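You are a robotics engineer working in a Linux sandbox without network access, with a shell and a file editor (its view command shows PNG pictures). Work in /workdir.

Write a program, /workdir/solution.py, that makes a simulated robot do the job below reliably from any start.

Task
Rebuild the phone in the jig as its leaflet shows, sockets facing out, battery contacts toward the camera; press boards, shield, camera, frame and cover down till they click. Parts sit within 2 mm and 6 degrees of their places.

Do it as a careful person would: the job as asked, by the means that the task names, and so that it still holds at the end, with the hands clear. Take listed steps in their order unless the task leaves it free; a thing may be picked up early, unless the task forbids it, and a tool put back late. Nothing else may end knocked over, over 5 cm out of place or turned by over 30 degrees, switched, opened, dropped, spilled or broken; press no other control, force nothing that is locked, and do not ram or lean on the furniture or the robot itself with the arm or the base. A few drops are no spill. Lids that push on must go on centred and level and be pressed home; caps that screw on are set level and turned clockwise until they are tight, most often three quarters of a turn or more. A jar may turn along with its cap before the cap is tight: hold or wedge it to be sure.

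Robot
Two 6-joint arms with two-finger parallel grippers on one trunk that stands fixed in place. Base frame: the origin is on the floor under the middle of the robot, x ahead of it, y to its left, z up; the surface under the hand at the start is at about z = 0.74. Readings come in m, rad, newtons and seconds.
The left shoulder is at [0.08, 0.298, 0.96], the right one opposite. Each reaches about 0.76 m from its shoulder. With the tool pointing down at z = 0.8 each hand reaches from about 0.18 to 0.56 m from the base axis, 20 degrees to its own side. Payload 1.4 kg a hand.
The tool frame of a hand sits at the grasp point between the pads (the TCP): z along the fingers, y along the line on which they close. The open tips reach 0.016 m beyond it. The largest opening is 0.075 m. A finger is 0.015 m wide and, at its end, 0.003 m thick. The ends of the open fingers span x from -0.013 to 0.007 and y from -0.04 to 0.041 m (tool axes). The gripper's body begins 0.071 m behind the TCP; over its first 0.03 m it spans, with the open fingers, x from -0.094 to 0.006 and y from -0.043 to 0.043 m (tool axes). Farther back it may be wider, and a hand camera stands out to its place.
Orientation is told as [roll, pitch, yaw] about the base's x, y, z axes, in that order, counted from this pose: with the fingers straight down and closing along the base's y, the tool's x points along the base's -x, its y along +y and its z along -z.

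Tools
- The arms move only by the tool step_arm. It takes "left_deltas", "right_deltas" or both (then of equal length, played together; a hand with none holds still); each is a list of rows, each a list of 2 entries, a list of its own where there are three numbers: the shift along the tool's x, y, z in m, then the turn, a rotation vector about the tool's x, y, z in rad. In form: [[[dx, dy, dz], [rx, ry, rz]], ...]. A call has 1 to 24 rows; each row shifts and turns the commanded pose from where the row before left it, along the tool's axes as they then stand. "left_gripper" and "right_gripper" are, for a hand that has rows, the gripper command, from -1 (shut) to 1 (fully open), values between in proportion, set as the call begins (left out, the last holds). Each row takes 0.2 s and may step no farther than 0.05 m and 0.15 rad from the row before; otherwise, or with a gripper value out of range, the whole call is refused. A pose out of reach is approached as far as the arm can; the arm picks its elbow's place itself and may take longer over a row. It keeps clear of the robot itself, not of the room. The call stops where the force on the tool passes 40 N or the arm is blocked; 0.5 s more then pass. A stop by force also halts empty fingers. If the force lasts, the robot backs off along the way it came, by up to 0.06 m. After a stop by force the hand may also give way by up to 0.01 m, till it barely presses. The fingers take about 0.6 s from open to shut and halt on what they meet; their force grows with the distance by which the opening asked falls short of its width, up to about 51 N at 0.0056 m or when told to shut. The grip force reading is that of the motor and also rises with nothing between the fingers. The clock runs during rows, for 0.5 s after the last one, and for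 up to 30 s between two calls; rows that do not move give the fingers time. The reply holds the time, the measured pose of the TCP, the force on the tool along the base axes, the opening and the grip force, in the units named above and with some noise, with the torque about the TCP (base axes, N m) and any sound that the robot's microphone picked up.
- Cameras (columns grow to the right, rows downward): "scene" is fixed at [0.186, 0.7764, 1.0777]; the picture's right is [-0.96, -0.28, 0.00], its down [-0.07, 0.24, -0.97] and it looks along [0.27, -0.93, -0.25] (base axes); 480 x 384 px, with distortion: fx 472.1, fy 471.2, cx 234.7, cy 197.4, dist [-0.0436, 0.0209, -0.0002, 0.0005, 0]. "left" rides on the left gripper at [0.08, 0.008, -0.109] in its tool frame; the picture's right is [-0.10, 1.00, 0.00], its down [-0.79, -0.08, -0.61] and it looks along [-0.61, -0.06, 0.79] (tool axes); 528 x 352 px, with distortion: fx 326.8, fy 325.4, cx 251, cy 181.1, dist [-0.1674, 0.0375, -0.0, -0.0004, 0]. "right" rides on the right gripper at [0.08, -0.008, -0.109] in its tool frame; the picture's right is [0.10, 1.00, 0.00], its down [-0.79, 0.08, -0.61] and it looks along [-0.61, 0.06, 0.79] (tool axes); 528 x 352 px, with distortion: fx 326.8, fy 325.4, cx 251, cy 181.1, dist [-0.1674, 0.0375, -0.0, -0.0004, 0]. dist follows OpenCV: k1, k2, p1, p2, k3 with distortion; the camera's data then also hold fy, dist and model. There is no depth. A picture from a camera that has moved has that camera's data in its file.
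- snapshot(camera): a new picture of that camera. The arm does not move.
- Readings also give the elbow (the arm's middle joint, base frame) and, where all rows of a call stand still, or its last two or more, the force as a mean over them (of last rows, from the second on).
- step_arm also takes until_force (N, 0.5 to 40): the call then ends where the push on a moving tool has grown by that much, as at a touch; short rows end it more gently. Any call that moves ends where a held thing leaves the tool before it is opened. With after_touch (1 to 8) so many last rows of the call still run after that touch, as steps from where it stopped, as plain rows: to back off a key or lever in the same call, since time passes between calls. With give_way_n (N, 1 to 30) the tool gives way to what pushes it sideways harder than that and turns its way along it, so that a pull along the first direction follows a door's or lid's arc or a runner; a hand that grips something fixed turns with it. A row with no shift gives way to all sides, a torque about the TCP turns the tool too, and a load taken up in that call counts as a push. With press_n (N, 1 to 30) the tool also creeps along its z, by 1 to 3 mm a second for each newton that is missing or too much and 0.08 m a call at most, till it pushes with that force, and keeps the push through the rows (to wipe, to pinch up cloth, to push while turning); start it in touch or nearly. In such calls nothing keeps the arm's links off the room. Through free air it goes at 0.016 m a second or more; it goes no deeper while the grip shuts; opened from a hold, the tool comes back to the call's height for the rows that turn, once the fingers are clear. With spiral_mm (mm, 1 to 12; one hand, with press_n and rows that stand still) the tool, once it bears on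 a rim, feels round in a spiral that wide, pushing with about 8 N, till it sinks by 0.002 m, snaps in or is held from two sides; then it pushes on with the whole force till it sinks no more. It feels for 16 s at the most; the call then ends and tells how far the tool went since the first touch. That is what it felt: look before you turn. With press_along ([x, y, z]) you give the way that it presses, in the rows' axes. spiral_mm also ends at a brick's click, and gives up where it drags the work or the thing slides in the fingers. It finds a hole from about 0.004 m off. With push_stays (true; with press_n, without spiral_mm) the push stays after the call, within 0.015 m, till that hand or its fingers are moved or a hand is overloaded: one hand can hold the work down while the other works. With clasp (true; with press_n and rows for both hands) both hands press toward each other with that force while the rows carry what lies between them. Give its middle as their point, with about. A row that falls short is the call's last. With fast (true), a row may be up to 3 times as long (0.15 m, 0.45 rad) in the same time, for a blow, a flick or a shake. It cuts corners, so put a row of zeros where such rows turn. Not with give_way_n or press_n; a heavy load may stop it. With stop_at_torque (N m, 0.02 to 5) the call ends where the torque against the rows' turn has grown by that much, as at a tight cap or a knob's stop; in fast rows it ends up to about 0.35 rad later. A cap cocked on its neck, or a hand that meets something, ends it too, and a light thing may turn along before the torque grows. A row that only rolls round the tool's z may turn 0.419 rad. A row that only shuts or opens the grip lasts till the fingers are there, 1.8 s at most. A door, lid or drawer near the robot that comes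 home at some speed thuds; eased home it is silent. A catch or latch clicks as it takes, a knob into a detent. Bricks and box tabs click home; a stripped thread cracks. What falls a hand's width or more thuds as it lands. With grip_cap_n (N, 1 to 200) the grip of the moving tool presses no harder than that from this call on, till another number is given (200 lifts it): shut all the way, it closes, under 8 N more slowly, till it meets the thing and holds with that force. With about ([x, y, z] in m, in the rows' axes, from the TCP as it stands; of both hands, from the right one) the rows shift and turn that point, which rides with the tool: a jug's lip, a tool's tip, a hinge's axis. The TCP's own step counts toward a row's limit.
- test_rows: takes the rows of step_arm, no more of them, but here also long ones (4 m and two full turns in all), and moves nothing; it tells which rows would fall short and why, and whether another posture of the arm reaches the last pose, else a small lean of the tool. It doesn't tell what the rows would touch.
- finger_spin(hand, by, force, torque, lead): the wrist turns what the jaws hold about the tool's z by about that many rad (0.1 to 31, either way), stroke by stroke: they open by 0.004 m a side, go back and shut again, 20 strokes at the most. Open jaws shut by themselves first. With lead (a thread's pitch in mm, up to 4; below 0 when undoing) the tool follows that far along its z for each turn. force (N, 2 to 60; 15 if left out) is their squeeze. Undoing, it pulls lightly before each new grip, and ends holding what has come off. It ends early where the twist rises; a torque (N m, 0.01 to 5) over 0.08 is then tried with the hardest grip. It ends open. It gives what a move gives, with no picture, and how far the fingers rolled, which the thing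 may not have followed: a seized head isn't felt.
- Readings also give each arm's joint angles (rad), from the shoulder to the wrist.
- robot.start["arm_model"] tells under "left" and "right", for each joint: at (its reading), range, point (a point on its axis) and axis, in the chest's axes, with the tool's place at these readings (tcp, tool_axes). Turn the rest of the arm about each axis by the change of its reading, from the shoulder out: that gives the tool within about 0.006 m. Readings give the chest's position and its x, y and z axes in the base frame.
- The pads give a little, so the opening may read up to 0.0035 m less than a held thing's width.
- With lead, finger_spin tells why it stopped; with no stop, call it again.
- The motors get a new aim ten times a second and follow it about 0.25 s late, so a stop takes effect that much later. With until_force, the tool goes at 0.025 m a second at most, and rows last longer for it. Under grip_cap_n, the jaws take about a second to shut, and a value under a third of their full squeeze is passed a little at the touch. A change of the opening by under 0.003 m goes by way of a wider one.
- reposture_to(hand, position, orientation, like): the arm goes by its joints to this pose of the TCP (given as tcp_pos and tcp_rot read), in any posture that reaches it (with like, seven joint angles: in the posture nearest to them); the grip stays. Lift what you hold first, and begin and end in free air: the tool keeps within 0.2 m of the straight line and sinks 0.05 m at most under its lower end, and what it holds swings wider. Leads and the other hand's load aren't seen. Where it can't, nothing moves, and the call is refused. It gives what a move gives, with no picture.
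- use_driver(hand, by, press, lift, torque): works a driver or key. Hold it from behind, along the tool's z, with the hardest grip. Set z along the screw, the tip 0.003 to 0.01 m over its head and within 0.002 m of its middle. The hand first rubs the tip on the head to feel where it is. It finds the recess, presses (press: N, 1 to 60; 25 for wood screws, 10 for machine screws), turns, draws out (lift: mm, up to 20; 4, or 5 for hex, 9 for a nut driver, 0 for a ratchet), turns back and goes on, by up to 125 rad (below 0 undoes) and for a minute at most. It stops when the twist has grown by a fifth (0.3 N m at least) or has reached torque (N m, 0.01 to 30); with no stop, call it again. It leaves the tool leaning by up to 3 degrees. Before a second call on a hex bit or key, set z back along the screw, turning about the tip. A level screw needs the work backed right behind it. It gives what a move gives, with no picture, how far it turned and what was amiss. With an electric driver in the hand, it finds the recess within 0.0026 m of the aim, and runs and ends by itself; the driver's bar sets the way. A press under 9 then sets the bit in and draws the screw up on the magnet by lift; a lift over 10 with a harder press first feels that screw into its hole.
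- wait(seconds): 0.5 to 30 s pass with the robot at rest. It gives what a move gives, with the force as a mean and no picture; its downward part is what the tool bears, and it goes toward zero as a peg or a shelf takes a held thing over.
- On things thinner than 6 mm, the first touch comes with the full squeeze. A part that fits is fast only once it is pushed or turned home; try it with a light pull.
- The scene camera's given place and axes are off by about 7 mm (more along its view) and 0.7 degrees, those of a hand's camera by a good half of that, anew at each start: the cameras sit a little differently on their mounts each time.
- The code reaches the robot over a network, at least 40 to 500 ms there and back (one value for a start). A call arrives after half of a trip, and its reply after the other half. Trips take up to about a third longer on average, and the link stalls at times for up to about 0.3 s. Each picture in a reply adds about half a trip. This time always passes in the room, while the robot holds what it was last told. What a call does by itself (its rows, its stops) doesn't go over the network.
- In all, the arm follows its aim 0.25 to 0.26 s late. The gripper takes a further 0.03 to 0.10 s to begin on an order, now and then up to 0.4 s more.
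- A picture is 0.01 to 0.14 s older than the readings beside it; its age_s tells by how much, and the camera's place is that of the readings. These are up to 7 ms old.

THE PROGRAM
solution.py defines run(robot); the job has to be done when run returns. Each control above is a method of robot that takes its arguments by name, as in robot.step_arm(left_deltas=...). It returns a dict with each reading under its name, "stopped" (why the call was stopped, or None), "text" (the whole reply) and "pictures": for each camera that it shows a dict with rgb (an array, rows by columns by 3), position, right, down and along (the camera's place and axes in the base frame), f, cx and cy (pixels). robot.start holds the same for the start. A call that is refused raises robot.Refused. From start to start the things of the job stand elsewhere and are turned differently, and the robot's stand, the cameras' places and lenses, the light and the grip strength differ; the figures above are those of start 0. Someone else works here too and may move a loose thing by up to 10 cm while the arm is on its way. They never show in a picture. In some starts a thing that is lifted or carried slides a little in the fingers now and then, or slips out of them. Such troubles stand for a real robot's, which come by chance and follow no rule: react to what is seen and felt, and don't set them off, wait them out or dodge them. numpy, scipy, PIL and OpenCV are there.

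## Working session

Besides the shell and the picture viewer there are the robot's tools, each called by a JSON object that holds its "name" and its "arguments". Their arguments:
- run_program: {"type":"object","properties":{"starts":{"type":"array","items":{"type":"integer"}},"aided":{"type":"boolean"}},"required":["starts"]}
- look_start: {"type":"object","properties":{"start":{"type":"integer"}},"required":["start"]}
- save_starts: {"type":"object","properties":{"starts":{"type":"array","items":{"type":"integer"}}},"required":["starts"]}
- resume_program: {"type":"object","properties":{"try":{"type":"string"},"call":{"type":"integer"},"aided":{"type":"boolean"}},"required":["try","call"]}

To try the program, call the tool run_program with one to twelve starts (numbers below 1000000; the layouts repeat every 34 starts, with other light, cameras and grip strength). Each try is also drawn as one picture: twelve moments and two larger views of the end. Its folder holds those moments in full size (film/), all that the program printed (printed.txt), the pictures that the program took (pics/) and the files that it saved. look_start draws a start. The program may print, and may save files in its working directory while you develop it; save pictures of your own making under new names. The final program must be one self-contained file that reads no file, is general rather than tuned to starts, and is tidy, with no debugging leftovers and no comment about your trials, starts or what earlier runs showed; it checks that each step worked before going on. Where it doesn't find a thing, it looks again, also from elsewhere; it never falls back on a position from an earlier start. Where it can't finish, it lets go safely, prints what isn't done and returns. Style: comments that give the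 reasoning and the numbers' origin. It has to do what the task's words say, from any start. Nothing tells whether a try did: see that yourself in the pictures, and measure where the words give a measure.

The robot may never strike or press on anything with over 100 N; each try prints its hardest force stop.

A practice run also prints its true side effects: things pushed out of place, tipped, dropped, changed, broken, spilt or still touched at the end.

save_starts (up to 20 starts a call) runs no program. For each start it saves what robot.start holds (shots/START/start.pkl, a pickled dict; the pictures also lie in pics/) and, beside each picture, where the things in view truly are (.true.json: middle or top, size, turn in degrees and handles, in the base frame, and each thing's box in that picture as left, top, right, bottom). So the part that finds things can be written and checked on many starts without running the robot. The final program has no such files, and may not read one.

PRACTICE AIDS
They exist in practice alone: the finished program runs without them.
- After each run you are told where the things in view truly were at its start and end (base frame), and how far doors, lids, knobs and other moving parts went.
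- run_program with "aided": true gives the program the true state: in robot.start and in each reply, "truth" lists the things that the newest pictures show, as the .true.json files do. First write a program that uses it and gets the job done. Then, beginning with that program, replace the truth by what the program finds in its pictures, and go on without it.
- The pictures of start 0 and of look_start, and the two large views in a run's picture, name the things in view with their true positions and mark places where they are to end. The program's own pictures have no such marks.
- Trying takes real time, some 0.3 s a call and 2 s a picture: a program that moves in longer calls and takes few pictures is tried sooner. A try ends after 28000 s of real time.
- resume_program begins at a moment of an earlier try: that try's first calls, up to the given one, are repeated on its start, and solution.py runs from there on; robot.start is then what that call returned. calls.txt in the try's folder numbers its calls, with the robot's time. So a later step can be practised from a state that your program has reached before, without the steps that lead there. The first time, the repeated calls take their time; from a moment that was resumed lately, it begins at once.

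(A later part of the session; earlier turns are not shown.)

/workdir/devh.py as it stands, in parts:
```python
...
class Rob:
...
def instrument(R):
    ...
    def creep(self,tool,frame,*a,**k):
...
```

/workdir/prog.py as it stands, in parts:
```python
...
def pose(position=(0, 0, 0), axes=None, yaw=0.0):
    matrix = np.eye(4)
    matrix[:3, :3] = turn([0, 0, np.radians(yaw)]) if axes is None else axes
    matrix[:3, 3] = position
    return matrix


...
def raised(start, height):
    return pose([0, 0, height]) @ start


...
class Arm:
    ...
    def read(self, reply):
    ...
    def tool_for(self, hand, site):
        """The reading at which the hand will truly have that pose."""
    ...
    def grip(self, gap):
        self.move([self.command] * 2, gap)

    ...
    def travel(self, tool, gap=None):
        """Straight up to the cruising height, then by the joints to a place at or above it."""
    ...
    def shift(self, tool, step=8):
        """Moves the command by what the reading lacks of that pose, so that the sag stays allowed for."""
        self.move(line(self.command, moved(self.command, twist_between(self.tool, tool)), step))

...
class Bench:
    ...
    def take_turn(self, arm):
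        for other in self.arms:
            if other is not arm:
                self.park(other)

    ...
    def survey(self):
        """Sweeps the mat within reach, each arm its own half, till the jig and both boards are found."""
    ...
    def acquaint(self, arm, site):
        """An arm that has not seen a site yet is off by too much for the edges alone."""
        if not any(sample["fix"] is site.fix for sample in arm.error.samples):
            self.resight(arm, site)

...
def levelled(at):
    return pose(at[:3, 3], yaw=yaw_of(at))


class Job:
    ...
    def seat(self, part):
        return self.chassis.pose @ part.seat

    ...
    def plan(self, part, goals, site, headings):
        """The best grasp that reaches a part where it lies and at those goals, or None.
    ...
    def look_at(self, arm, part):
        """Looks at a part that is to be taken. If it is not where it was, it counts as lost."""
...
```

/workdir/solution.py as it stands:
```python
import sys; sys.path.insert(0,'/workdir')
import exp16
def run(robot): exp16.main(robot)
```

{"name": "run_program", "arguments": {"starts": [80,85,55,79], "aided": true}}

```text
start 80: the program ran to its end; ended at 158 s after 113 calls; force stops 0; side effects: none; picture: runs/058_start80/film.png
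truly, at the start (base frame, m): blue earphone socket middle [0.426, 0.176, 0.756], turned -76.0 degrees; round gold buzzer motor middle [0.45, 0.083, 0.756], turned -76.0 degrees; black ringer speaker middle [0.401, 0.089, 0.756], turned -76.0 degrees; slim black battery middle [0.393, -0.195, 0.757], turned -27.0 degrees; teal logic board middle [0.48, 0.179, 0.756], turned -76.0 degrees; silver shield cover middle [0.516, 0.106, 0.753], turned -76.0 degrees; square camera module middle [0.438, 0.129, 0.758], turned -76.0 degrees; green port board middle [0.385, 0.151, 0.756], turned -76.0 degrees; white middle frame middle [0.506, -0.201, 0.755], turned -117.0 degrees; red back cover middle [0.462, -0.282, 0.755], turned -117.0 degrees; white parts board middle [0.453, 0.125, 0.747], turned -76.0 degrees; grey parts board middle [0.461, -0.23, 0.749], turned -117.0 degrees; stripped grey chassis middle [0.573, -0.052, 0.767], turned -90.0 degrees; cracked display middle [0.503, 0.353, 0.756], turned -90.0 degrees; black spares board middle [0.503, 0.353, 0.747], turned -90.0 degrees; red scrap tray middle [0.628, 0.338, 0.75], turned -90.0 degrees
truly, at the end (base frame, m): blue earphone socket middle [0.426, 0.176, 0.756], turned -76.0 degrees; round gold buzzer motor middle [0.448, 0.09, 0.752], turned -115.0 degrees; black ringer speaker middle [0.401, 0.089, 0.756], turned -76.0 degrees; slim black battery middle [0.393, -0.195, 0.757], turned -27.0 degrees; teal logic board middle [0.48, 0.179, 0.756], turned -76.0 degrees; silver shield cover middle [0.516, 0.106, 0.753], turned -76.0 degrees; square camera module middle [0.438, 0.129, 0.758], turned -76.0 degrees; green port board middle [0.385, 0.151, 0.756], turned -76.0 degrees; white middle frame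 middle [0.506, -0.201, 0.755], turned -117.0 degrees; red back cover middle [0.462, -0.282, 0.755], turned -117.0 degrees; white parts board middle [0.453, 0.125, 0.747], turned -76.0 degrees; stripped grey chassis middle [0.573, -0.052, 0.767], turned -90.0 degrees; cracked display middle [0.503, 0.353, 0.756], turned -90.0 degrees; black spares board middle [0.503, 0.353, 0.747], turned -90.0 degrees; red scrap tray middle [0.628, 0.338, 0.75], turned -90.0 degrees; grey parts board middle [0.461, -0.23, 0.749], turned -117.0 degrees

start 85: the program ran to its end; ended at 164 s after 163 calls; force stops 0; side effects: none; picture: runs/058_start85/film.png
truly, at the start (base frame, m): blue earphone socket middle [0.465, 0.287, 0.756], turned -100.0 degrees; round gold buzzer motor middle [0.448, 0.192, 0.756], turned -100.0 degrees; black ringer speaker middle [0.406, 0.218, 0.756], turned -100.0 degrees; slim black battery middle [0.42, -0.136, 0.757], turned 14.0 degrees; teal logic board middle [0.516, 0.267, 0.756], turned -100.0 degrees; silver shield cover middle [0.518, 0.186, 0.753], turned -100.0 degrees; square camera module middle [0.456, 0.239, 0.758], turned -100.0 degrees; green port board middle [0.417, 0.281, 0.756], turned -100.0 degrees; white middle frame middle [0.51, -0.067, 0.755], turned -76.0 degrees; red back cover middle [0.529, -0.157, 0.755], turned -76.0 degrees; cracked display middle [0.453, 0.453, 0.756], turned -90.0 degrees; black spares board middle [0.453, 0.453, 0.747], turned -90.0 degrees; white parts board middle [0.469, 0.229, 0.747], turned -100.0 degrees; stripped grey chassis middle [0.523, 0.048, 0.767], turned -90.0 degrees; grey parts board middle [0.494, -0.118, 0.749], turned -76.0 degrees; white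 key mat middle [0.484, 0.588, 0.778], turned -90.0 degrees
truly, at the end (base frame, m): blue earphone socket middle [0.465, 0.287, 0.756], turned -100.0 degrees; round gold buzzer motor middle [0.45, 0.189, 0.756], turned -89.0 degrees; black ringer speaker middle [0.406, 0.218, 0.756], turned -100.0 degrees; slim black battery middle [0.42, -0.136, 0.757], turned 14.0 degrees; teal logic board middle [0.516, 0.267, 0.756], turned -100.0 degrees; silver shield cover middle [0.518, 0.186, 0.753], turned -100.0 degrees; square camera module middle [0.456, 0.239, 0.758], turned -100.0 degrees; green port board middle [0.417, 0.281, 0.756], turned -100.0 degrees; white middle frame middle [0.51, -0.067, 0.755], turned -76.0 degrees; red back cover middle [0.529, -0.157, 0.755], turned -76.0 degrees; white parts board middle [0.469, 0.229, 0.747], turned -100.0 degrees; stripped grey chassis middle [0.523, 0.048, 0.767], turned -90.0 degrees; cracked display middle [0.453, 0.453, 0.756], turned -90.0 degrees; black spares board middle [0.453, 0.453, 0.747], turned -90.0 degrees; red scrap tray middle [0.578, 0.438, 0.75], turned -90.0 degrees; grey parts board middle [0.494, -0.118, 0.749], turned -76.0 degrees

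start 55: the program ran to its end; ended at 277 s after 185 calls; force stops 0; side effects: none; picture: runs/058_start55/film.png
truly, at the start (base frame, m): blue earphone socket middle [0.498, 0.278, 0.756], turned -77.0 degrees; round gold buzzer motor middle [0.519, 0.185, 0.756], turned -77.0 degrees; black ringer speaker middle [0.47, 0.192, 0.756], turned -77.0 degrees; slim black battery middle [0.451, -0.143, 0.757], turned 22.0 degrees; teal logic board middle [0.553, 0.28, 0.756], turned -77.0 degrees; silver shield cover middle [0.586, 0.206, 0.753], turned -77.0 degrees; square camera module middle [0.509, 0.232, 0.758], turned -77.0 degrees; green port board middle [0.457, 0.255, 0.756], turned -77.0 degrees; white middle frame middle [0.53, -0.062, 0.755], turned -68.0 degrees; red back cover middle [0.562, -0.148, 0.755], turned -68.0 degrees; white parts board middle [0.524, 0.227, 0.747], turned -77.0 degrees; black spares board middle [0.553, 0.453, 0.747], turned -90.0 degrees; grey parts board middle [0.522, -0.115, 0.749], turned -68.0 degrees; stripped grey chassis middle [0.623, 0.048, 0.767], turned -90.0 degrees
truly, at the end (base frame, m): blue earphone socket middle [0.498, 0.278, 0.756], turned -77.0 degrees; round gold buzzer motor middle [0.52, 0.186, 0.756], turned -79.0 degrees; black ringer speaker middle [0.47, 0.192, 0.756], turned -77.0 degrees; slim black battery middle [0.451, -0.143, 0.757], turned 22.0 degrees; teal logic board middle [0.553, 0.28, 0.756], turned -77.0 degrees; silver shield cover middle [0.586, 0.206, 0.753], turned -77.0 degrees; square camera module middle [0.509, 0.232, 0.758], turned -77.0 degrees; green port board middle [0.457, 0.255, 0.756], turned -77.0 degrees; white middle frame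 middle [0.53, -0.062, 0.755], turned -68.0 degrees; red back cover middle [0.562, -0.148, 0.755], turned -68.0 degrees; white parts board middle [0.524, 0.227, 0.747], turned -77.0 degrees; stripped grey chassis middle [0.623, 0.048, 0.767], turned -90.0 degrees; cracked display middle [0.553, 0.453, 0.756], turned -90.0 degrees; black spares board middle [0.553, 0.453, 0.747], turned -90.0 degrees; grey parts board middle [0.522, -0.115, 0.749], turned -68.0 degrees; red scrap tray middle [0.678, 0.438, 0.75], turned -90.0 degrees

start 79: the program ran to its end; ended at 163 s after 137 calls; force stops 0; side effects: none; picture: runs/058_start79/film.png
truly, at the start (base frame, m): blue earphone socket middle [0.54, 0.157, 0.756], turned -88.0 degrees; round gold buzzer motor middle [0.543, 0.061, 0.756], turned -88.0 degrees; black ringer speaker middle [0.496, 0.078, 0.756], turned -88.0 degrees; slim black battery middle [0.466, -0.296, 0.757], turned 34.0 degrees; teal logic board middle [0.594, 0.149, 0.756], turned -88.0 degrees; silver shield cover middle [0.613, 0.07, 0.753], turned -88.0 degrees; square camera module middle [0.541, 0.109, 0.758], turned -88.0 degrees; green port board middle [0.494, 0.142, 0.756], turned -88.0 degrees; white middle frame middle [0.525, -0.2, 0.755], turned -56.0 degrees; red back cover middle [0.575, -0.277, 0.755], turned -56.0 degrees; grey parts board middle [0.528, -0.253, 0.749], turned -56.0 degrees; stripped grey chassis middle [0.573, -0.052, 0.767], turned -90.0 degrees; cracked display middle [0.503, 0.353, 0.756], turned -90.0 degrees; white parts board middle [0.556, 0.102, 0.747], turned -88.0 degrees; black spares board middle [0.503, 0.353, 0.747], turned -90.0 degrees; red scrap tray middle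 [0.628, 0.338, 0.75], turned -90.0 degrees
truly, at the end (base frame, m): blue earphone socket middle [0.54, 0.157, 0.756], turned -88.0 degrees; round gold buzzer motor middle [0.544, 0.069, 0.751], turned 2.0 degrees; black ringer speaker middle [0.496, 0.078, 0.756], turned -88.0 degrees; teal logic board middle [0.594, 0.149, 0.756], turned -88.0 degrees; silver shield cover middle [0.613, 0.07, 0.753], turned -88.0 degrees; square camera module middle [0.541, 0.109, 0.758], turned -88.0 degrees; green port board middle [0.494, 0.142, 0.756], turned -88.0 degrees; white middle frame middle [0.525, -0.2, 0.755], turned -56.0 degrees; red back cover middle [0.575, -0.277, 0.755], turned -56.0 degrees; white parts board middle [0.556, 0.102, 0.747], turned -88.0 degrees; stripped grey chassis middle [0.573, -0.052, 0.767], turned -90.0 degrees; phone rebuild leaflet middle [0.82, 0.017, 0.873], turned -96.0 degrees; red scrap tray middle [0.628, 0.338, 0.75], turned -90.0 degrees; cracked display middle [0.503, 0.353, 0.756], turned -90.0 degrees; black spares board middle [0.503, 0.353, 0.747], turned -90.0 degrees; grey parts board middle [0.528, -0.253, 0.749], turned -56.0 degrees
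```

```bash
cd /workdir; for s in 80 85 55 79; do echo "## $s"; grep "^G\|^HELD\|^tilt\|Trouble" runs/058_start$s/printed.txt | tail -n +$([ $s = 80 ] && echo 1 || echo 18) | grep -v "18.7 cap 200" | cut -c1-100 | sed 's/cap None //'; done; grep -h "^N" runs/058_start55/printed.txt | head -8;  grep -h "^N" runs/058_start85/printed.txt | head -6
```

```text
## 80
G 75.0->20.0 dt 1.4 gap 19.8 ff 0.0 
G 19.8->20.0 dt 1.0 gap 19.8 ff 0.0 
G 19.8->22.0 dt 1.5 gap 21.6 ff 0.1 
G 21.6->26.0 dt 1.3 gap 25.5 ff 0.0 
G 25.5->24.0 dt 1.5 gap 23.7 ff 0.1 
G 23.7->20.0 dt 1.5 gap 19.5 ff 0.0 
G 19.5->21.0 dt 1.5 gap 21.3 ff 0.1 
G 21.3->25.0 dt 1.5 gap 25.5 ff 0.1 
G 25.5->29.0 dt 1.5 gap 29.4 ff 0.0 
G 29.4->70.0 cap 5 dt 1.2 gap 69.3 ff 0.0 
G 69.3->20.0 dt 4.0 gap 20.4 ff 0.0 
G 20.4->24.0 dt 1.0 gap 24.6 ff 0.1 
G 24.6->26.0 dt 1.5 gap 25.2 ff 0.0 
G 25.2->0.0 dt 2.2 gap 0.0 ff 26.7 
G 0.0->70.0 dt 1.4 gap 70.2 ff 0.1 
G 70.2->0.0 cap 200 dt 1.4 gap 0.0 ff 43.2 
G 0.0->75.0 dt 1.4 gap 75.0 ff 0.0 
tilt 40.0 right
G 18.9->0.0 cap 7 dt 2.9 gap 10.2 ff 6.4 
HELD [-0.3  1.2  1. ] [0.  0.5 1.4] 0.76
G 10.2->0.0 dt 2.1 gap 10.2 ff 6.9 
G 10.2->12.2 dt 1.4 gap 12.9 ff 0.2 
G 18.9->0.0 cap 7 dt 2.8 gap 10.2 ff 6.8 
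HELD [1.1 0.  0.9] [ 0.1 -1.5  0.6] 0.74
G 10.2->0.0 dt 2.1 gap 10.2 ff 6.4 
G 10.2->13.7 dt 1.5 gap 14.1 ff 0.0 
G 19.2->0.0 cap 12 dt 2.3 gap 9.6 ff 25.1 
HELD [-0.7  0.6  1.3] [0.  0.1 1.1] 0.72
G 9.6->0.0 dt 2.1 gap 9.6 ff 24.9 
G 9.6->12.2 dt 1.6 gap 12.6 ff 0.0 
G 18.6->0.0 cap 12 dt 2.6 gap 10.2 ff 9.7 
HELD [-0.5  0.3  1.8] [-0.   0.1  1.5] 0.72
G 10.2->0.0 dt 2.1 gap 10.2 ff 10.0 
G 10.2->13.7 dt 1.5 gap 14.1 ff 0.0 
G 19.2->7.7 cap 200 dt 2.0 gap 9.6 ff 30.2 
HELD [-0.5  1.1  0.8] [ 0.  -0.1  1.1] 0.67
G 9.6->7.7 dt 2.1 gap 9.6 ff 30.0 
G 9.6->11.9 dt 1.5 gap 11.7 ff 0.1 
    raise Trouble(f"the {part.name} is not where it was")
prog.Trouble: the buzzer is not where it was
## 85
tilt 35.0 left
G 18.2->0.0 cap 7 dt 1.8 gap 10.1 ff 8.7 
HELD [0.9 0.5 0.7] [-0.2 -1.   0.2] 0.7
G 10.1->0.0 dt 1.6 gap 10.1 ff 8.0 
G 10.1->12.2 dt 1.3 gap 11.5 ff 0.2 
G 18.5->0.0 cap 7 dt 1.8 gap 10.2 ff 4.9 
HELD [-0.  -0.   0.9] [-0.1 -2.1  1.6] 0.58
G 10.2->0.0 dt 1.9 gap 10.2 ff 4.4 
G 10.2->13.7 dt 1.3 gap 13.2 ff 0.0 
G 18.2->0.0 cap 12 dt 1.8 gap 10.1 ff 20.2 
HELD [1.1 0.1 1.6] [ 0.1 -0.1  1.8] 0.32
G 10.1->0.0 dt 1.5 gap 10.1 ff 20.4 
G 10.1->12.2 dt 1.3 gap 12.0 ff 0.0 
G 19.0->0.0 cap 12 dt 1.8 gap 9.7 ff 24.8 
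HELD [0.1 0.1 1.3] [-0.   1.4  0.1] 0.64
G 9.7->0.0 dt 1.6 gap 9.7 ff 24.6 
G 9.7->13.7 dt 1.0 gap 13.7 ff 0.0 
G 18.8->7.7 cap 200 dt 1.4 gap 9.7 ff 31.4 
HELD [0.1 0.4 0.9] [-0.   0.2  1.1] 0.58
G 9.7->7.7 dt 1.6 gap 9.7 ff 31.6 
G 9.7->11.9 dt 1.3 gap 11.6 ff 0.0 
G 18.6->7.7 cap 200 dt 1.4 gap 9.7 ff 31.8 
HELD [0.2 1.2 1.6] [-0.1  1.   1.6] 0.66
G 9.7->7.7 dt 1.6 gap 9.7 ff 32.2 
G 9.7->13.2 dt 1.3 gap 13.6 ff 0.1 
G 18.6->0.0 cap 20 dt 1.8 gap 9.7 ff 24.9 
HELD [0.4 0.7 1.4] [0.1 0.7 1.5] 0.6
G 9.7->0.0 dt 1.6 gap 9.7 ff 24.9 
G 9.7->12.2 dt 1.3 gap 12.6 ff 0.0 
G 18.6->0.0 cap 4 dt 2.4 gap 10.2 ff 6.8 
HELD [0.2 0.8 1.6] [0.  0.8 1.7] 0.67
G 10.2->0.0 dt 1.6 gap 10.2 ff 6.8 
G 10.2->12.2 dt 1.4 gap 12.9 ff 0.1 
G 18.9->7.7 cap 200 dt 1.3 gap 9.7 ff 29.7 
HELD [ 1.1 -0.1  1.3] [ 0.  -0.5  1.3] 0.65
G 9.7->7.7 dt 1.6 gap 9.7 ff 29.2 
G 9.7->11.9 dt 1.3 gap 11.6 ff 0.0 
## 55
tilt 50.0 left
G 18.2->0.0 cap 7 dt 2.9 gap 9.8 ff 16.3 
HELD [0.5 1.2 1.2] [3.  2.2 0.9] 0.34
G 9.8->0.0 dt 2.6 gap 9.8 ff 16.9 
G 9.8->12.2 dt 1.8 gap 11.8 ff 0.0 
G 18.9->0.0 cap 7 dt 3.3 gap 10.1 ff 5.8 
HELD [1.3 1.3 1.4] [0.  1.5 1.6] 0.71
G 10.1->0.0 dt 2.7 gap 10.1 ff 5.6 
G 10.1->13.7 dt 2.2 gap 15.0 ff 0.0 
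G 19.0->0.0 cap 12 dt 3.0 gap 9.8 ff 23.3 
HELD [0.2 0.6 0.7] [-1.1 -0.2 -0. ] 0.52
G 9.8->0.0 dt 2.7 gap 9.8 ff 22.7 
G 9.8->12.2 dt 1.5 gap 17.0 ff 0.0 
G 18.6->0.0 cap 12 dt 2.8 gap 9.8 ff 24.6 
HELD [0.3 0.9 0.9] [-0.1  1.2  1.1] 0.61
G 9.8->0.0 dt 2.6 gap 9.8 ff 24.6 
G 9.8->13.7 dt 1.5 gap 13.8 ff 0.1 
G 18.7->7.7 cap 200 dt 2.3 gap 9.8 ff 29.0 
HELD [-0.3  0.9  0.8] [-0.   0.2  0.8] 0.58
G 9.8->7.7 dt 2.6 gap 9.8 ff 29.3 
G 9.8->11.9 dt 1.7 gap 11.7 ff 0.0 
G 18.7->7.7 cap 200 dt 2.2 gap 9.8 ff 28.2 
HELD [0.4 1.1 1.2] [-0.2  0.8  1.1] 0.57
G 9.8->7.7 dt 2.6 gap 9.8 ff 29.1 
G 9.8->13.2 dt 1.8 gap 13.8 ff 0.1 
G 18.7->0.0 cap 20 dt 2.6 gap 9.8 ff 20.4 
HELD [0.2 1.3 1.3] [-0.   1.3  1.3] 0.66
G 9.8->0.0 dt 2.7 gap 9.8 ff 20.2 
G 9.8->12.2 dt 1.7 gap 17.8 ff 0.0 
G 18.9->0.0 cap 4 dt 3.3 gap 10.1 ff 5.8 
HELD [-0.3  1.2  1.1] [-0.   0.9  0.9] 0.69
G 10.1->0.0 dt 2.7 gap 10.1 ff 5.9 
G 10.1->12.2 dt 1.7 gap 12.6 ff 0.1 
G 18.6->7.7 cap 200 dt 2.4 gap 9.8 ff 29.1 
HELD [0.6 1.7 1.6] [-0.2  1.   1.5] 0.56
G 9.8->7.7 dt 2.6 gap 9.8 ff 29.4 
G 9.8->11.9 dt 1.8 gap 11.5 ff 0.1 
## 79
tilt 40.0 right
G 19.0->0.0 cap 7 dt 2.2 gap 9.8 ff 21.0 
HELD [0.5 0.6 0.6] [0.  0.2 0.6] 0.8
G 9.8->0.0 dt 1.9 gap 9.8 ff 21.1 
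G 9.8->12.2 dt 1.4 gap 11.8 ff 0.0 
G 18.8->0.0 cap 7 dt 2.5 gap 10.0 ff 5.5 
HELD [-0.1  0.4  0.6] [-0.1 -0.7  0.2] 0.71
G 10.0->0.0 dt 1.8 gap 10.0 ff 6.2 
G 10.0->13.7 dt 1.3 gap 14.0 ff 0.0 
G 19.2->0.0 cap 12 dt 2.0 gap 9.6 ff 28.0 
HELD [-0.2  0.5  1.6] [-0.   0.6  1.1] 0.7
G 9.6->0.0 dt 1.7 gap 9.6 ff 28.2 
G 9.6->12.2 dt 1.4 gap 12.4 ff 0.0 
G 18.4->0.0 cap 12 dt 2.5 gap 10.0 ff 12.1 
HELD [0.  0.5 1.1] [0.  0.5 1.1] 0.72
G 10.0->0.0 dt 1.8 gap 10.0 ff 12.0 
G 10.0->13.7 dt 1.4 gap 14.0 ff 0.1 
G 18.8->7.7 cap 200 dt 1.6 gap 10.0 ff 12.8 
HELD [-0.5  1.1  0.9] [ 0.1 -0.1  1. ] 0.63
G 10.0->7.7 dt 1.8 gap 10.0 ff 12.6 
G 10.0->11.9 dt 1.4 gap 12.0 ff 0.1 
    raise Trouble(f"the {part.name} is not where it was")
prog.Trouble: the buzzer is not where it was
N [ -2.    0.9   0.4  30.  -30.   50. ] tau [-0.2   0.2   0.73  0.33  0.19 -0.04] -> [-0.2  0.3  2.6] moved [-3.   2.8 -2.8]
N [  0.9  -0.4   2.3 -50.    0.    0. ] tau [ 0.07 -1.21 -1.06 -0.52  0.02  0.06] -> [-1.5  0.9  0. ] moved [ 4.3 -1.   4.2]
N [  0.9  -0.1  -1.   30.   10.  -30. ] tau [-0.04  0.31 -0.03 -0.   -0.05 -0.03] -> [ 0.6  0.2 -1.2] moved [-0.  -0.4 -0.3]
N [  0.7  -0.3  -0.9  10.  -20.  -10. ] tau [ 0.06  0.25 -0.06 -0.03 -0.07  0.01] -> [0.9 0.2 0.6] moved [-0.   0.2  0. ]
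N [ -0.5  -0.1  -0.6  10.  -20.   20. ] tau [ 0.09  0.32  0.32  0.15 -0.02  0.01] -> [ 0.  -1.   1.1] moved [-0.3 -0.5 -0.5]
N [  1.2  -0.3   0.1  60.  -20.  -20. ] tau [ 0.01 -0.26 -0.5  -0.23  0.   -0.03] -> [ 1.3 -1.4  0.1] moved [ 1.  -0.6  1.2]
N [ -0.7  -0.3  -0.2 -20.  -90.  -50. ] tau [ 0.27  0.09  0.17  0.03 -0.09  0.01] -> [ 0.6 -0.3 -0.8] moved [ 0.1 -0.4  0.1]
N [ 1.1 -0.3  0.7 30.  40.  40. ] tau [-0.04 -0.46 -0.59 -0.26  0.04  0.01] -> [-1.  -0.3 -1.1] moved [ 2.7 -0.6  2.7]
N [ -1.7   0.7   0.7 -40.  -20.  -10. ] tau [-0.08  0.06  0.57  0.32  0.01 -0.01] -> [ 1.5 -0.7  0.3] moved [-3.4  1.4 -1.6]
N [ -0.5  -0.5   0.4 -30.  -30.   20. ] tau [ 0.22 -0.12  0.02  0.01 -0.11  0.05] -> [-0.5 -1.3 -0.1] moved [-3.2  0.8 -1.1]
N [-1.3 -0.6  1.1 30.  20.  40. ] tau [ 0.33 -0.18  0.21  0.17 -0.11  0.06] -> [ 0.2 -0.5 -1.2] moved [-2.1 -0.5 -0.8]
N [  0.    0.1  -0.5  20.    0.  -30. ] tau [-0.01  0.2   0.14  0.06  0.02 -0.04] -> [-0.4  0.1  1.4] moved [-1.2  0.6 -0.8]
N [-1.1  0.2  0.6 30.   0.  50. ] tau [-0.01 -0.01  0.33  0.2   0.03  0.03] -> [-0.2 -0.1  0. ] moved [-2.5  1.3 -1. ]
N [ -0.5   0.3   0.4  10.  -20.   20. ] tau [-0.08 -0.06  0.12  0.07  0.05  0.  ] -> [-0.6  0.6  0.4] moved [-0.9  0.3 -0.4]
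```

```bash
cd /workdir; cat > exp17.py <<'E'
"""gripper detour threshold"""
from devh import *
import devh
def main(robot):
    R=Rob(robot); instrument(R); J=Job(R); b=J.bench
    sg=[1]
    def g(arm,gap,move=False,tag=''):
        sg[0]*=-1 if move else 1
        t0=R.t; kw={arm.side+'_deltas':[[[0,0,0.0002*move*sg[0]],[0,0,0]]],arm.side+'_gripper':float(gap/37.5-1)}
        g0=arm.gap; r=R.step_arm(**kw); arm.read(r); g1=arm.gap; dt=r['t']-t0
        if move:
            r=R.wait(seconds=0.5); arm.read(r)
            print(f'G{tag} {g0:.1f} by {gap-g0:+.1f} dt {dt:.1f} over {g1-gap:+.1f} then {arm.gap-gap:+.1f}',r['stopped'] or '')
    a=b.arms[0]
    for d in (2,2.6,2.9,3.1,3.4,3.8,4.3):
        g(a,30); g(a,15); g(a,a.gap+d,True,'free')
    g(a,75)
    b.survey()
    p=b.parts[4]; grasp=J.plan(p,[J.seat(p)],J.jig,(0,)); arm=grasp.arm; site=p.site
    b.take_turn(arm); b.acquaint(arm,site)
    window=np.array([0.6,1,0.7,1.5,1.2,1.5])
    target=lambda h: arm.tool_for(raised(levelled(p.pose)@grasp.hand,h-0.7),site)
    tips=lambda: levelled(p.pose)@pose(grasp.tip)
    arm.travel(target(45),17); J.look_at(arm,p); arm.shift(target(13)); arm.creep(target(7),tips(),(1.5,2,2,2,2,2)); J.look_at(arm,p)
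    try:
      for _ in range(2): arm.creep(target(0),tips(),window); J.look_at(arm,p)
      for d in (2.6,2.9,3.1,3.4,3.8,4.3,3.1,3.4,3.8,4.3):
        arm.grip(5.8); g(arm,arm.gap+d,True,'held')
    except Exception: traceback.print_exc(file=sys.stdout)
    print(f'END calls {R.n} real {time.time()-R.t0:.0f}'); print('\n'*3000)
E
printf "import sys; sys.path.insert(0,'/workdir')\nimport exp17\ndef run(robot): exp17.main(robot)\n" > solution.py
```

```text
(no output)
```

{"name": "run_program", "arguments": {"starts": [80,85,55], "aided": true}}

```text
start 80: the program ran to its end; ended at 121 s after 76 calls; force stops 0; side effects: none; picture: runs/059_start80/film.png
truly, at the start (base frame, m): blue earphone socket middle [0.426, 0.176, 0.756], turned -76.0 degrees; round gold buzzer motor middle [0.45, 0.083, 0.756], turned -76.0 degrees; black ringer speaker middle [0.401, 0.089, 0.756], turned -76.0 degrees; slim black battery middle [0.393, -0.195, 0.757], turned -27.0 degrees; teal logic board middle [0.48, 0.179, 0.756], turned -76.0 degrees; silver shield cover middle [0.516, 0.106, 0.753], turned -76.0 degrees; square camera module middle [0.438, 0.129, 0.758], turned -76.0 degrees; green port board middle [0.385, 0.151, 0.756], turned -76.0 degrees; white middle frame middle [0.506, -0.201, 0.755], turned -117.0 degrees; red back cover middle [0.462, -0.282, 0.755], turned -117.0 degrees; white parts board middle [0.453, 0.125, 0.747], turned -76.0 degrees; grey parts board middle [0.461, -0.23, 0.749], turned -117.0 degrees; stripped grey chassis middle [0.573, -0.052, 0.767], turned -90.0 degrees; cracked display middle [0.503, 0.353, 0.756], turned -90.0 degrees; black spares board middle [0.503, 0.353, 0.747], turned -90.0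 degrees; red scrap tray middle [0.628, 0.338, 0.75], turned -90.0 degrees
truly, at the end (base frame, m): blue earphone socket middle [0.425, 0.176, 0.756], turned -76.0 degrees; round gold buzzer motor middle [0.45, 0.083, 0.756], turned -76.0 degrees; black ringer speaker middle [0.401, 0.089, 0.756], turned -76.0 degrees; slim black battery middle [0.393, -0.195, 0.757], turned -27.0 degrees; teal logic board middle [0.48, 0.179, 0.756], turned -76.0 degrees; silver shield cover middle [0.516, 0.106, 0.753], turned -76.0 degrees; square camera module middle [0.438, 0.129, 0.758], turned -76.0 degrees; green port board middle [0.385, 0.151, 0.756], turned -76.0 degrees; white middle frame middle [0.506, -0.201, 0.755], turned -117.0 degrees; red back cover middle [0.462, -0.282, 0.755], turned -117.0 degrees; white parts board middle [0.453, 0.125, 0.747], turned -76.0 degrees; cracked display middle [0.503, 0.353, 0.756], turned -90.0 degrees; black spares board middle [0.503, 0.353, 0.747], turned -90.0 degrees; red scrap tray middle [0.628, 0.338, 0.75], turned -90.0 degrees; stripped grey chassis middle [0.573, -0.052, 0.767], turned -90.0 degrees; white key mat middle [0.534, 0.488, 0.778], turned -90.0 degrees

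start 85: the program ran to its end; ended at 101 s after 80 calls; force stops 0; side effects: none; picture: runs/059_start85/film.png
truly, at the start (base frame, m): blue earphone socket middle [0.465, 0.287, 0.756], turned -100.0 degrees; round gold buzzer motor middle [0.448, 0.192, 0.756], turned -100.0 degrees; black ringer speaker middle [0.406, 0.218, 0.756], turned -100.0 degrees; slim black battery middle [0.42, -0.136, 0.757], turned 14.0 degrees; teal logic board middle [0.516, 0.267, 0.756], turned -100.0 degrees; silver shield cover middle [0.518, 0.186, 0.753], turned -100.0 degrees; square camera module middle [0.456, 0.239, 0.758], turned -100.0 degrees; green port board middle [0.417, 0.281, 0.756], turned -100.0 degrees; white middle frame middle [0.51, -0.067, 0.755], turned -76.0 degrees; red back cover middle [0.529, -0.157, 0.755], turned -76.0 degrees; cracked display middle [0.453, 0.453, 0.756], turned -90.0 degrees; black spares board middle [0.453, 0.453, 0.747], turned -90.0 degrees; white parts board middle [0.469, 0.229, 0.747], turned -100.0 degrees; stripped grey chassis middle [0.523, 0.048, 0.767], turned -90.0 degrees; grey parts board middle [0.494, -0.118, 0.749], turned -76.0 degrees; white key mat middle [0.484, 0.588, 0.778], turned -90.0 degrees
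truly, at the end (base frame, m): blue earphone socket middle [0.465, 0.285, 0.756], turned -100.0 degrees; round gold buzzer motor middle [0.448, 0.192, 0.756], turned -100.0 degrees; black ringer speaker middle [0.406, 0.218, 0.756], turned -100.0 degrees; slim black battery middle [0.42, -0.136, 0.757], turned 14.0 degrees; teal logic board middle [0.516, 0.267, 0.756], turned -100.0 degrees; silver shield cover middle [0.518, 0.186, 0.753], turned -100.0 degrees; square camera module middle [0.456, 0.239, 0.758], turned -100.0 degrees; green port board middle [0.417, 0.281, 0.756], turned -100.0 degrees; white middle frame middle [0.51, -0.067, 0.755], turned -76.0 degrees; red back cover middle [0.529, -0.157, 0.755], turned -76.0 degrees; white parts board middle [0.469, 0.229, 0.747], turned -100.0 degrees; cracked display middle [0.453, 0.453, 0.756], turned -90.0 degrees; black spares board middle [0.453, 0.453, 0.747], turned -90.0 degrees; red scrap tray middle [0.578, 0.438, 0.75], turned -90.0 degrees; stripped grey chassis middle [0.523, 0.048, 0.767], turned -90.0 degrees; phone rebuild leaflet middle [0.769, 0.027, 0.873], turned -102.0 degrees

start 55: the program ran to its end; ended at 93 s after 46 calls; force stops 0; side effects: none; picture: runs/059_start55/film.png
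truly, at the start (base frame, m): blue earphone socket middle [0.498, 0.278, 0.756], turned -77.0 degrees; round gold buzzer motor middle [0.519, 0.185, 0.756], turned -77.0 degrees; black ringer speaker middle [0.47, 0.192, 0.756], turned -77.0 degrees; slim black battery middle [0.451, -0.143, 0.757], turned 22.0 degrees; teal logic board middle [0.553, 0.28, 0.756], turned -77.0 degrees; silver shield cover middle [0.586, 0.206, 0.753], turned -77.0 degrees; square camera module middle [0.509, 0.232, 0.758], turned -77.0 degrees; green port board middle [0.457, 0.255, 0.756], turned -77.0 degrees; white middle frame middle [0.53, -0.062, 0.755], turned -68.0 degrees; red back cover middle [0.562, -0.148, 0.755], turned -68.0 degrees; white parts board middle [0.524, 0.227, 0.747], turned -77.0 degrees; black spares board middle [0.553, 0.453, 0.747], turned -90.0 degrees; grey parts board middle [0.522, -0.115, 0.749], turned -68.0 degrees; stripped grey chassis middle [0.623, 0.048, 0.767], turned -90.0 degrees
truly, at the end (base frame, m): blue earphone socket middle [0.498, 0.278, 0.756], turned -77.0 degrees; round gold buzzer motor middle [0.519, 0.185, 0.756], turned -77.0 degrees; black ringer speaker middle [0.47, 0.192, 0.756], turned -77.0 degrees; teal logic board middle [0.553, 0.28, 0.756], turned -77.0 degrees; silver shield cover middle [0.586, 0.206, 0.753], turned -77.0 degrees; square camera module middle [0.509, 0.232, 0.758], turned -77.0 degrees; green port board middle [0.457, 0.255, 0.756], turned -77.0 degrees; white middle frame middle [0.53, -0.062, 0.755], turned -68.0 degrees; red back cover middle [0.562, -0.148, 0.755], turned -68.0 degrees; white parts board middle [0.524, 0.227, 0.747], turned -77.0 degrees; cracked display middle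 [0.553, 0.453, 0.756], turned -90.0 degrees; black spares board middle [0.553, 0.453, 0.747], turned -90.0 degrees; red scrap tray middle [0.678, 0.438, 0.75], turned -90.0 degrees; stripped grey chassis middle [0.623, 0.048, 0.767], turned -90.0 degrees; green keypad phone body middle [0.608, 0.588, 0.771], turned -90.0 degrees; orange front cover middle [0.608, 0.588, 0.776], turned -90.0 degrees
```

```bash
cd /workdir; paste <(grep "^G\|Trouble" runs/059_start80/printed.txt) <(grep "^G\|Trouble" runs/059_start85/printed.txt) <(grep "^G\|Trouble" runs/059_start55/printed.txt)
```

```text
Gfree 14.7 by +2.0 dt 1.5 over +0.1 then +0.1 	Gfree 14.8 by +2.0 dt 1.3 over -0.1 then -0.1 	Gfree 14.7 by +2.0 dt 1.7 over -0.1 then -0.1 
Gfree 14.7 by +2.6 dt 1.6 over +0.4 then +0.4 	Gfree 14.6 by +2.6 dt 1.3 over +0.4 then +0.4 	Gfree 14.7 by +2.6 dt 1.7 over +0.5 then +0.5 
Gfree 14.7 by +2.9 dt 1.5 over +0.1 then +0.1 	Gfree 14.6 by +2.9 dt 1.3 over +0.1 then +0.1 	Gfree 14.7 by +2.9 dt 1.7 over +0.2 then +0.2 
Gfree 14.7 by +3.1 dt 1.0 over -0.1 then -0.1 	Gfree 14.6 by +3.1 dt 1.3 over -0.1 then -0.1 	Gfree 14.7 by +3.1 dt 1.8 over +0.0 then +0.0 
Gfree 14.7 by +3.4 dt 1.0 over -0.4 then -0.4 	Gfree 14.6 by +3.4 dt 1.3 over -0.4 then -0.4 	Gfree 14.7 by +3.4 dt 1.2 over -0.3 then -0.3 
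Gfree 14.7 by +3.8 dt 1.6 over +0.4 then +0.4 	Gfree 14.6 by +3.8 dt 1.2 over +0.2 then +0.2 	Gfree 14.7 by +3.8 dt 1.7 over +0.2 then +0.2 
Gfree 14.7 by +4.3 dt 1.0 over -0.1 then -0.1 	Gfree 14.6 by +4.3 dt 0.8 over -0.3 then -0.3 	Gfree 14.7 by +4.3 dt 1.4 over -0.3 then -0.3 
Gheld 7.8 by +2.6 dt 1.9 over +0.4 then +0.4 	Gheld 7.8 by +2.6 dt 1.4 over +0.4 then +0.4 	    raise Trouble(f"the {part.name} is not where it was")
Gheld 7.8 by +2.9 dt 1.0 over +0.1 then +0.1 	Gheld 7.8 by +2.9 dt 1.3 over +0.1 then +0.1 	prog.Trouble: the earphone socket is not where it was
Gheld 7.8 by +3.1 dt 1.5 over -0.1 then -0.1 	Gheld 7.8 by +3.1 dt 1.3 over -0.1 then -0.1 	
Gheld 7.8 by +3.4 dt 1.5 over -0.4 then -0.4 	Gheld 7.8 by +3.4 dt 1.3 over -0.4 then -0.4 	
Gheld 7.8 by +3.8 dt 1.0 over +0.1 then +0.1 	Gheld 7.8 by +3.8 dt 1.3 over +0.2 then +0.2 	
Gheld 7.8 by +4.3 dt 1.8 over -0.4 then -0.4 	Gheld 7.8 by +4.3 dt 1.0 over -0.3 then -0.3 	
Gheld 7.8 by +3.1 dt 1.0 over -0.1 then -0.1 	Gheld 7.8 by +3.1 dt 1.3 over -0.1 then -0.1 	
Gheld 8.1 by +3.4 dt 1.6 over -0.4 then -0.4 	Gheld 7.8 by +3.4 dt 1.4 over -0.4 then -0.4 	
Gheld 7.8 by +3.8 dt 1.5 over +0.1 then +0.1 	Gheld 7.8 by +3.8 dt 1.2 over +0.2 then +0.2 	
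Gheld 7.8 by +4.3 dt 1.4 over -0.4 then -0.4 	Gheld 7.8 by +4.3 dt 1.1 over -0.3 then -0.3 	
```

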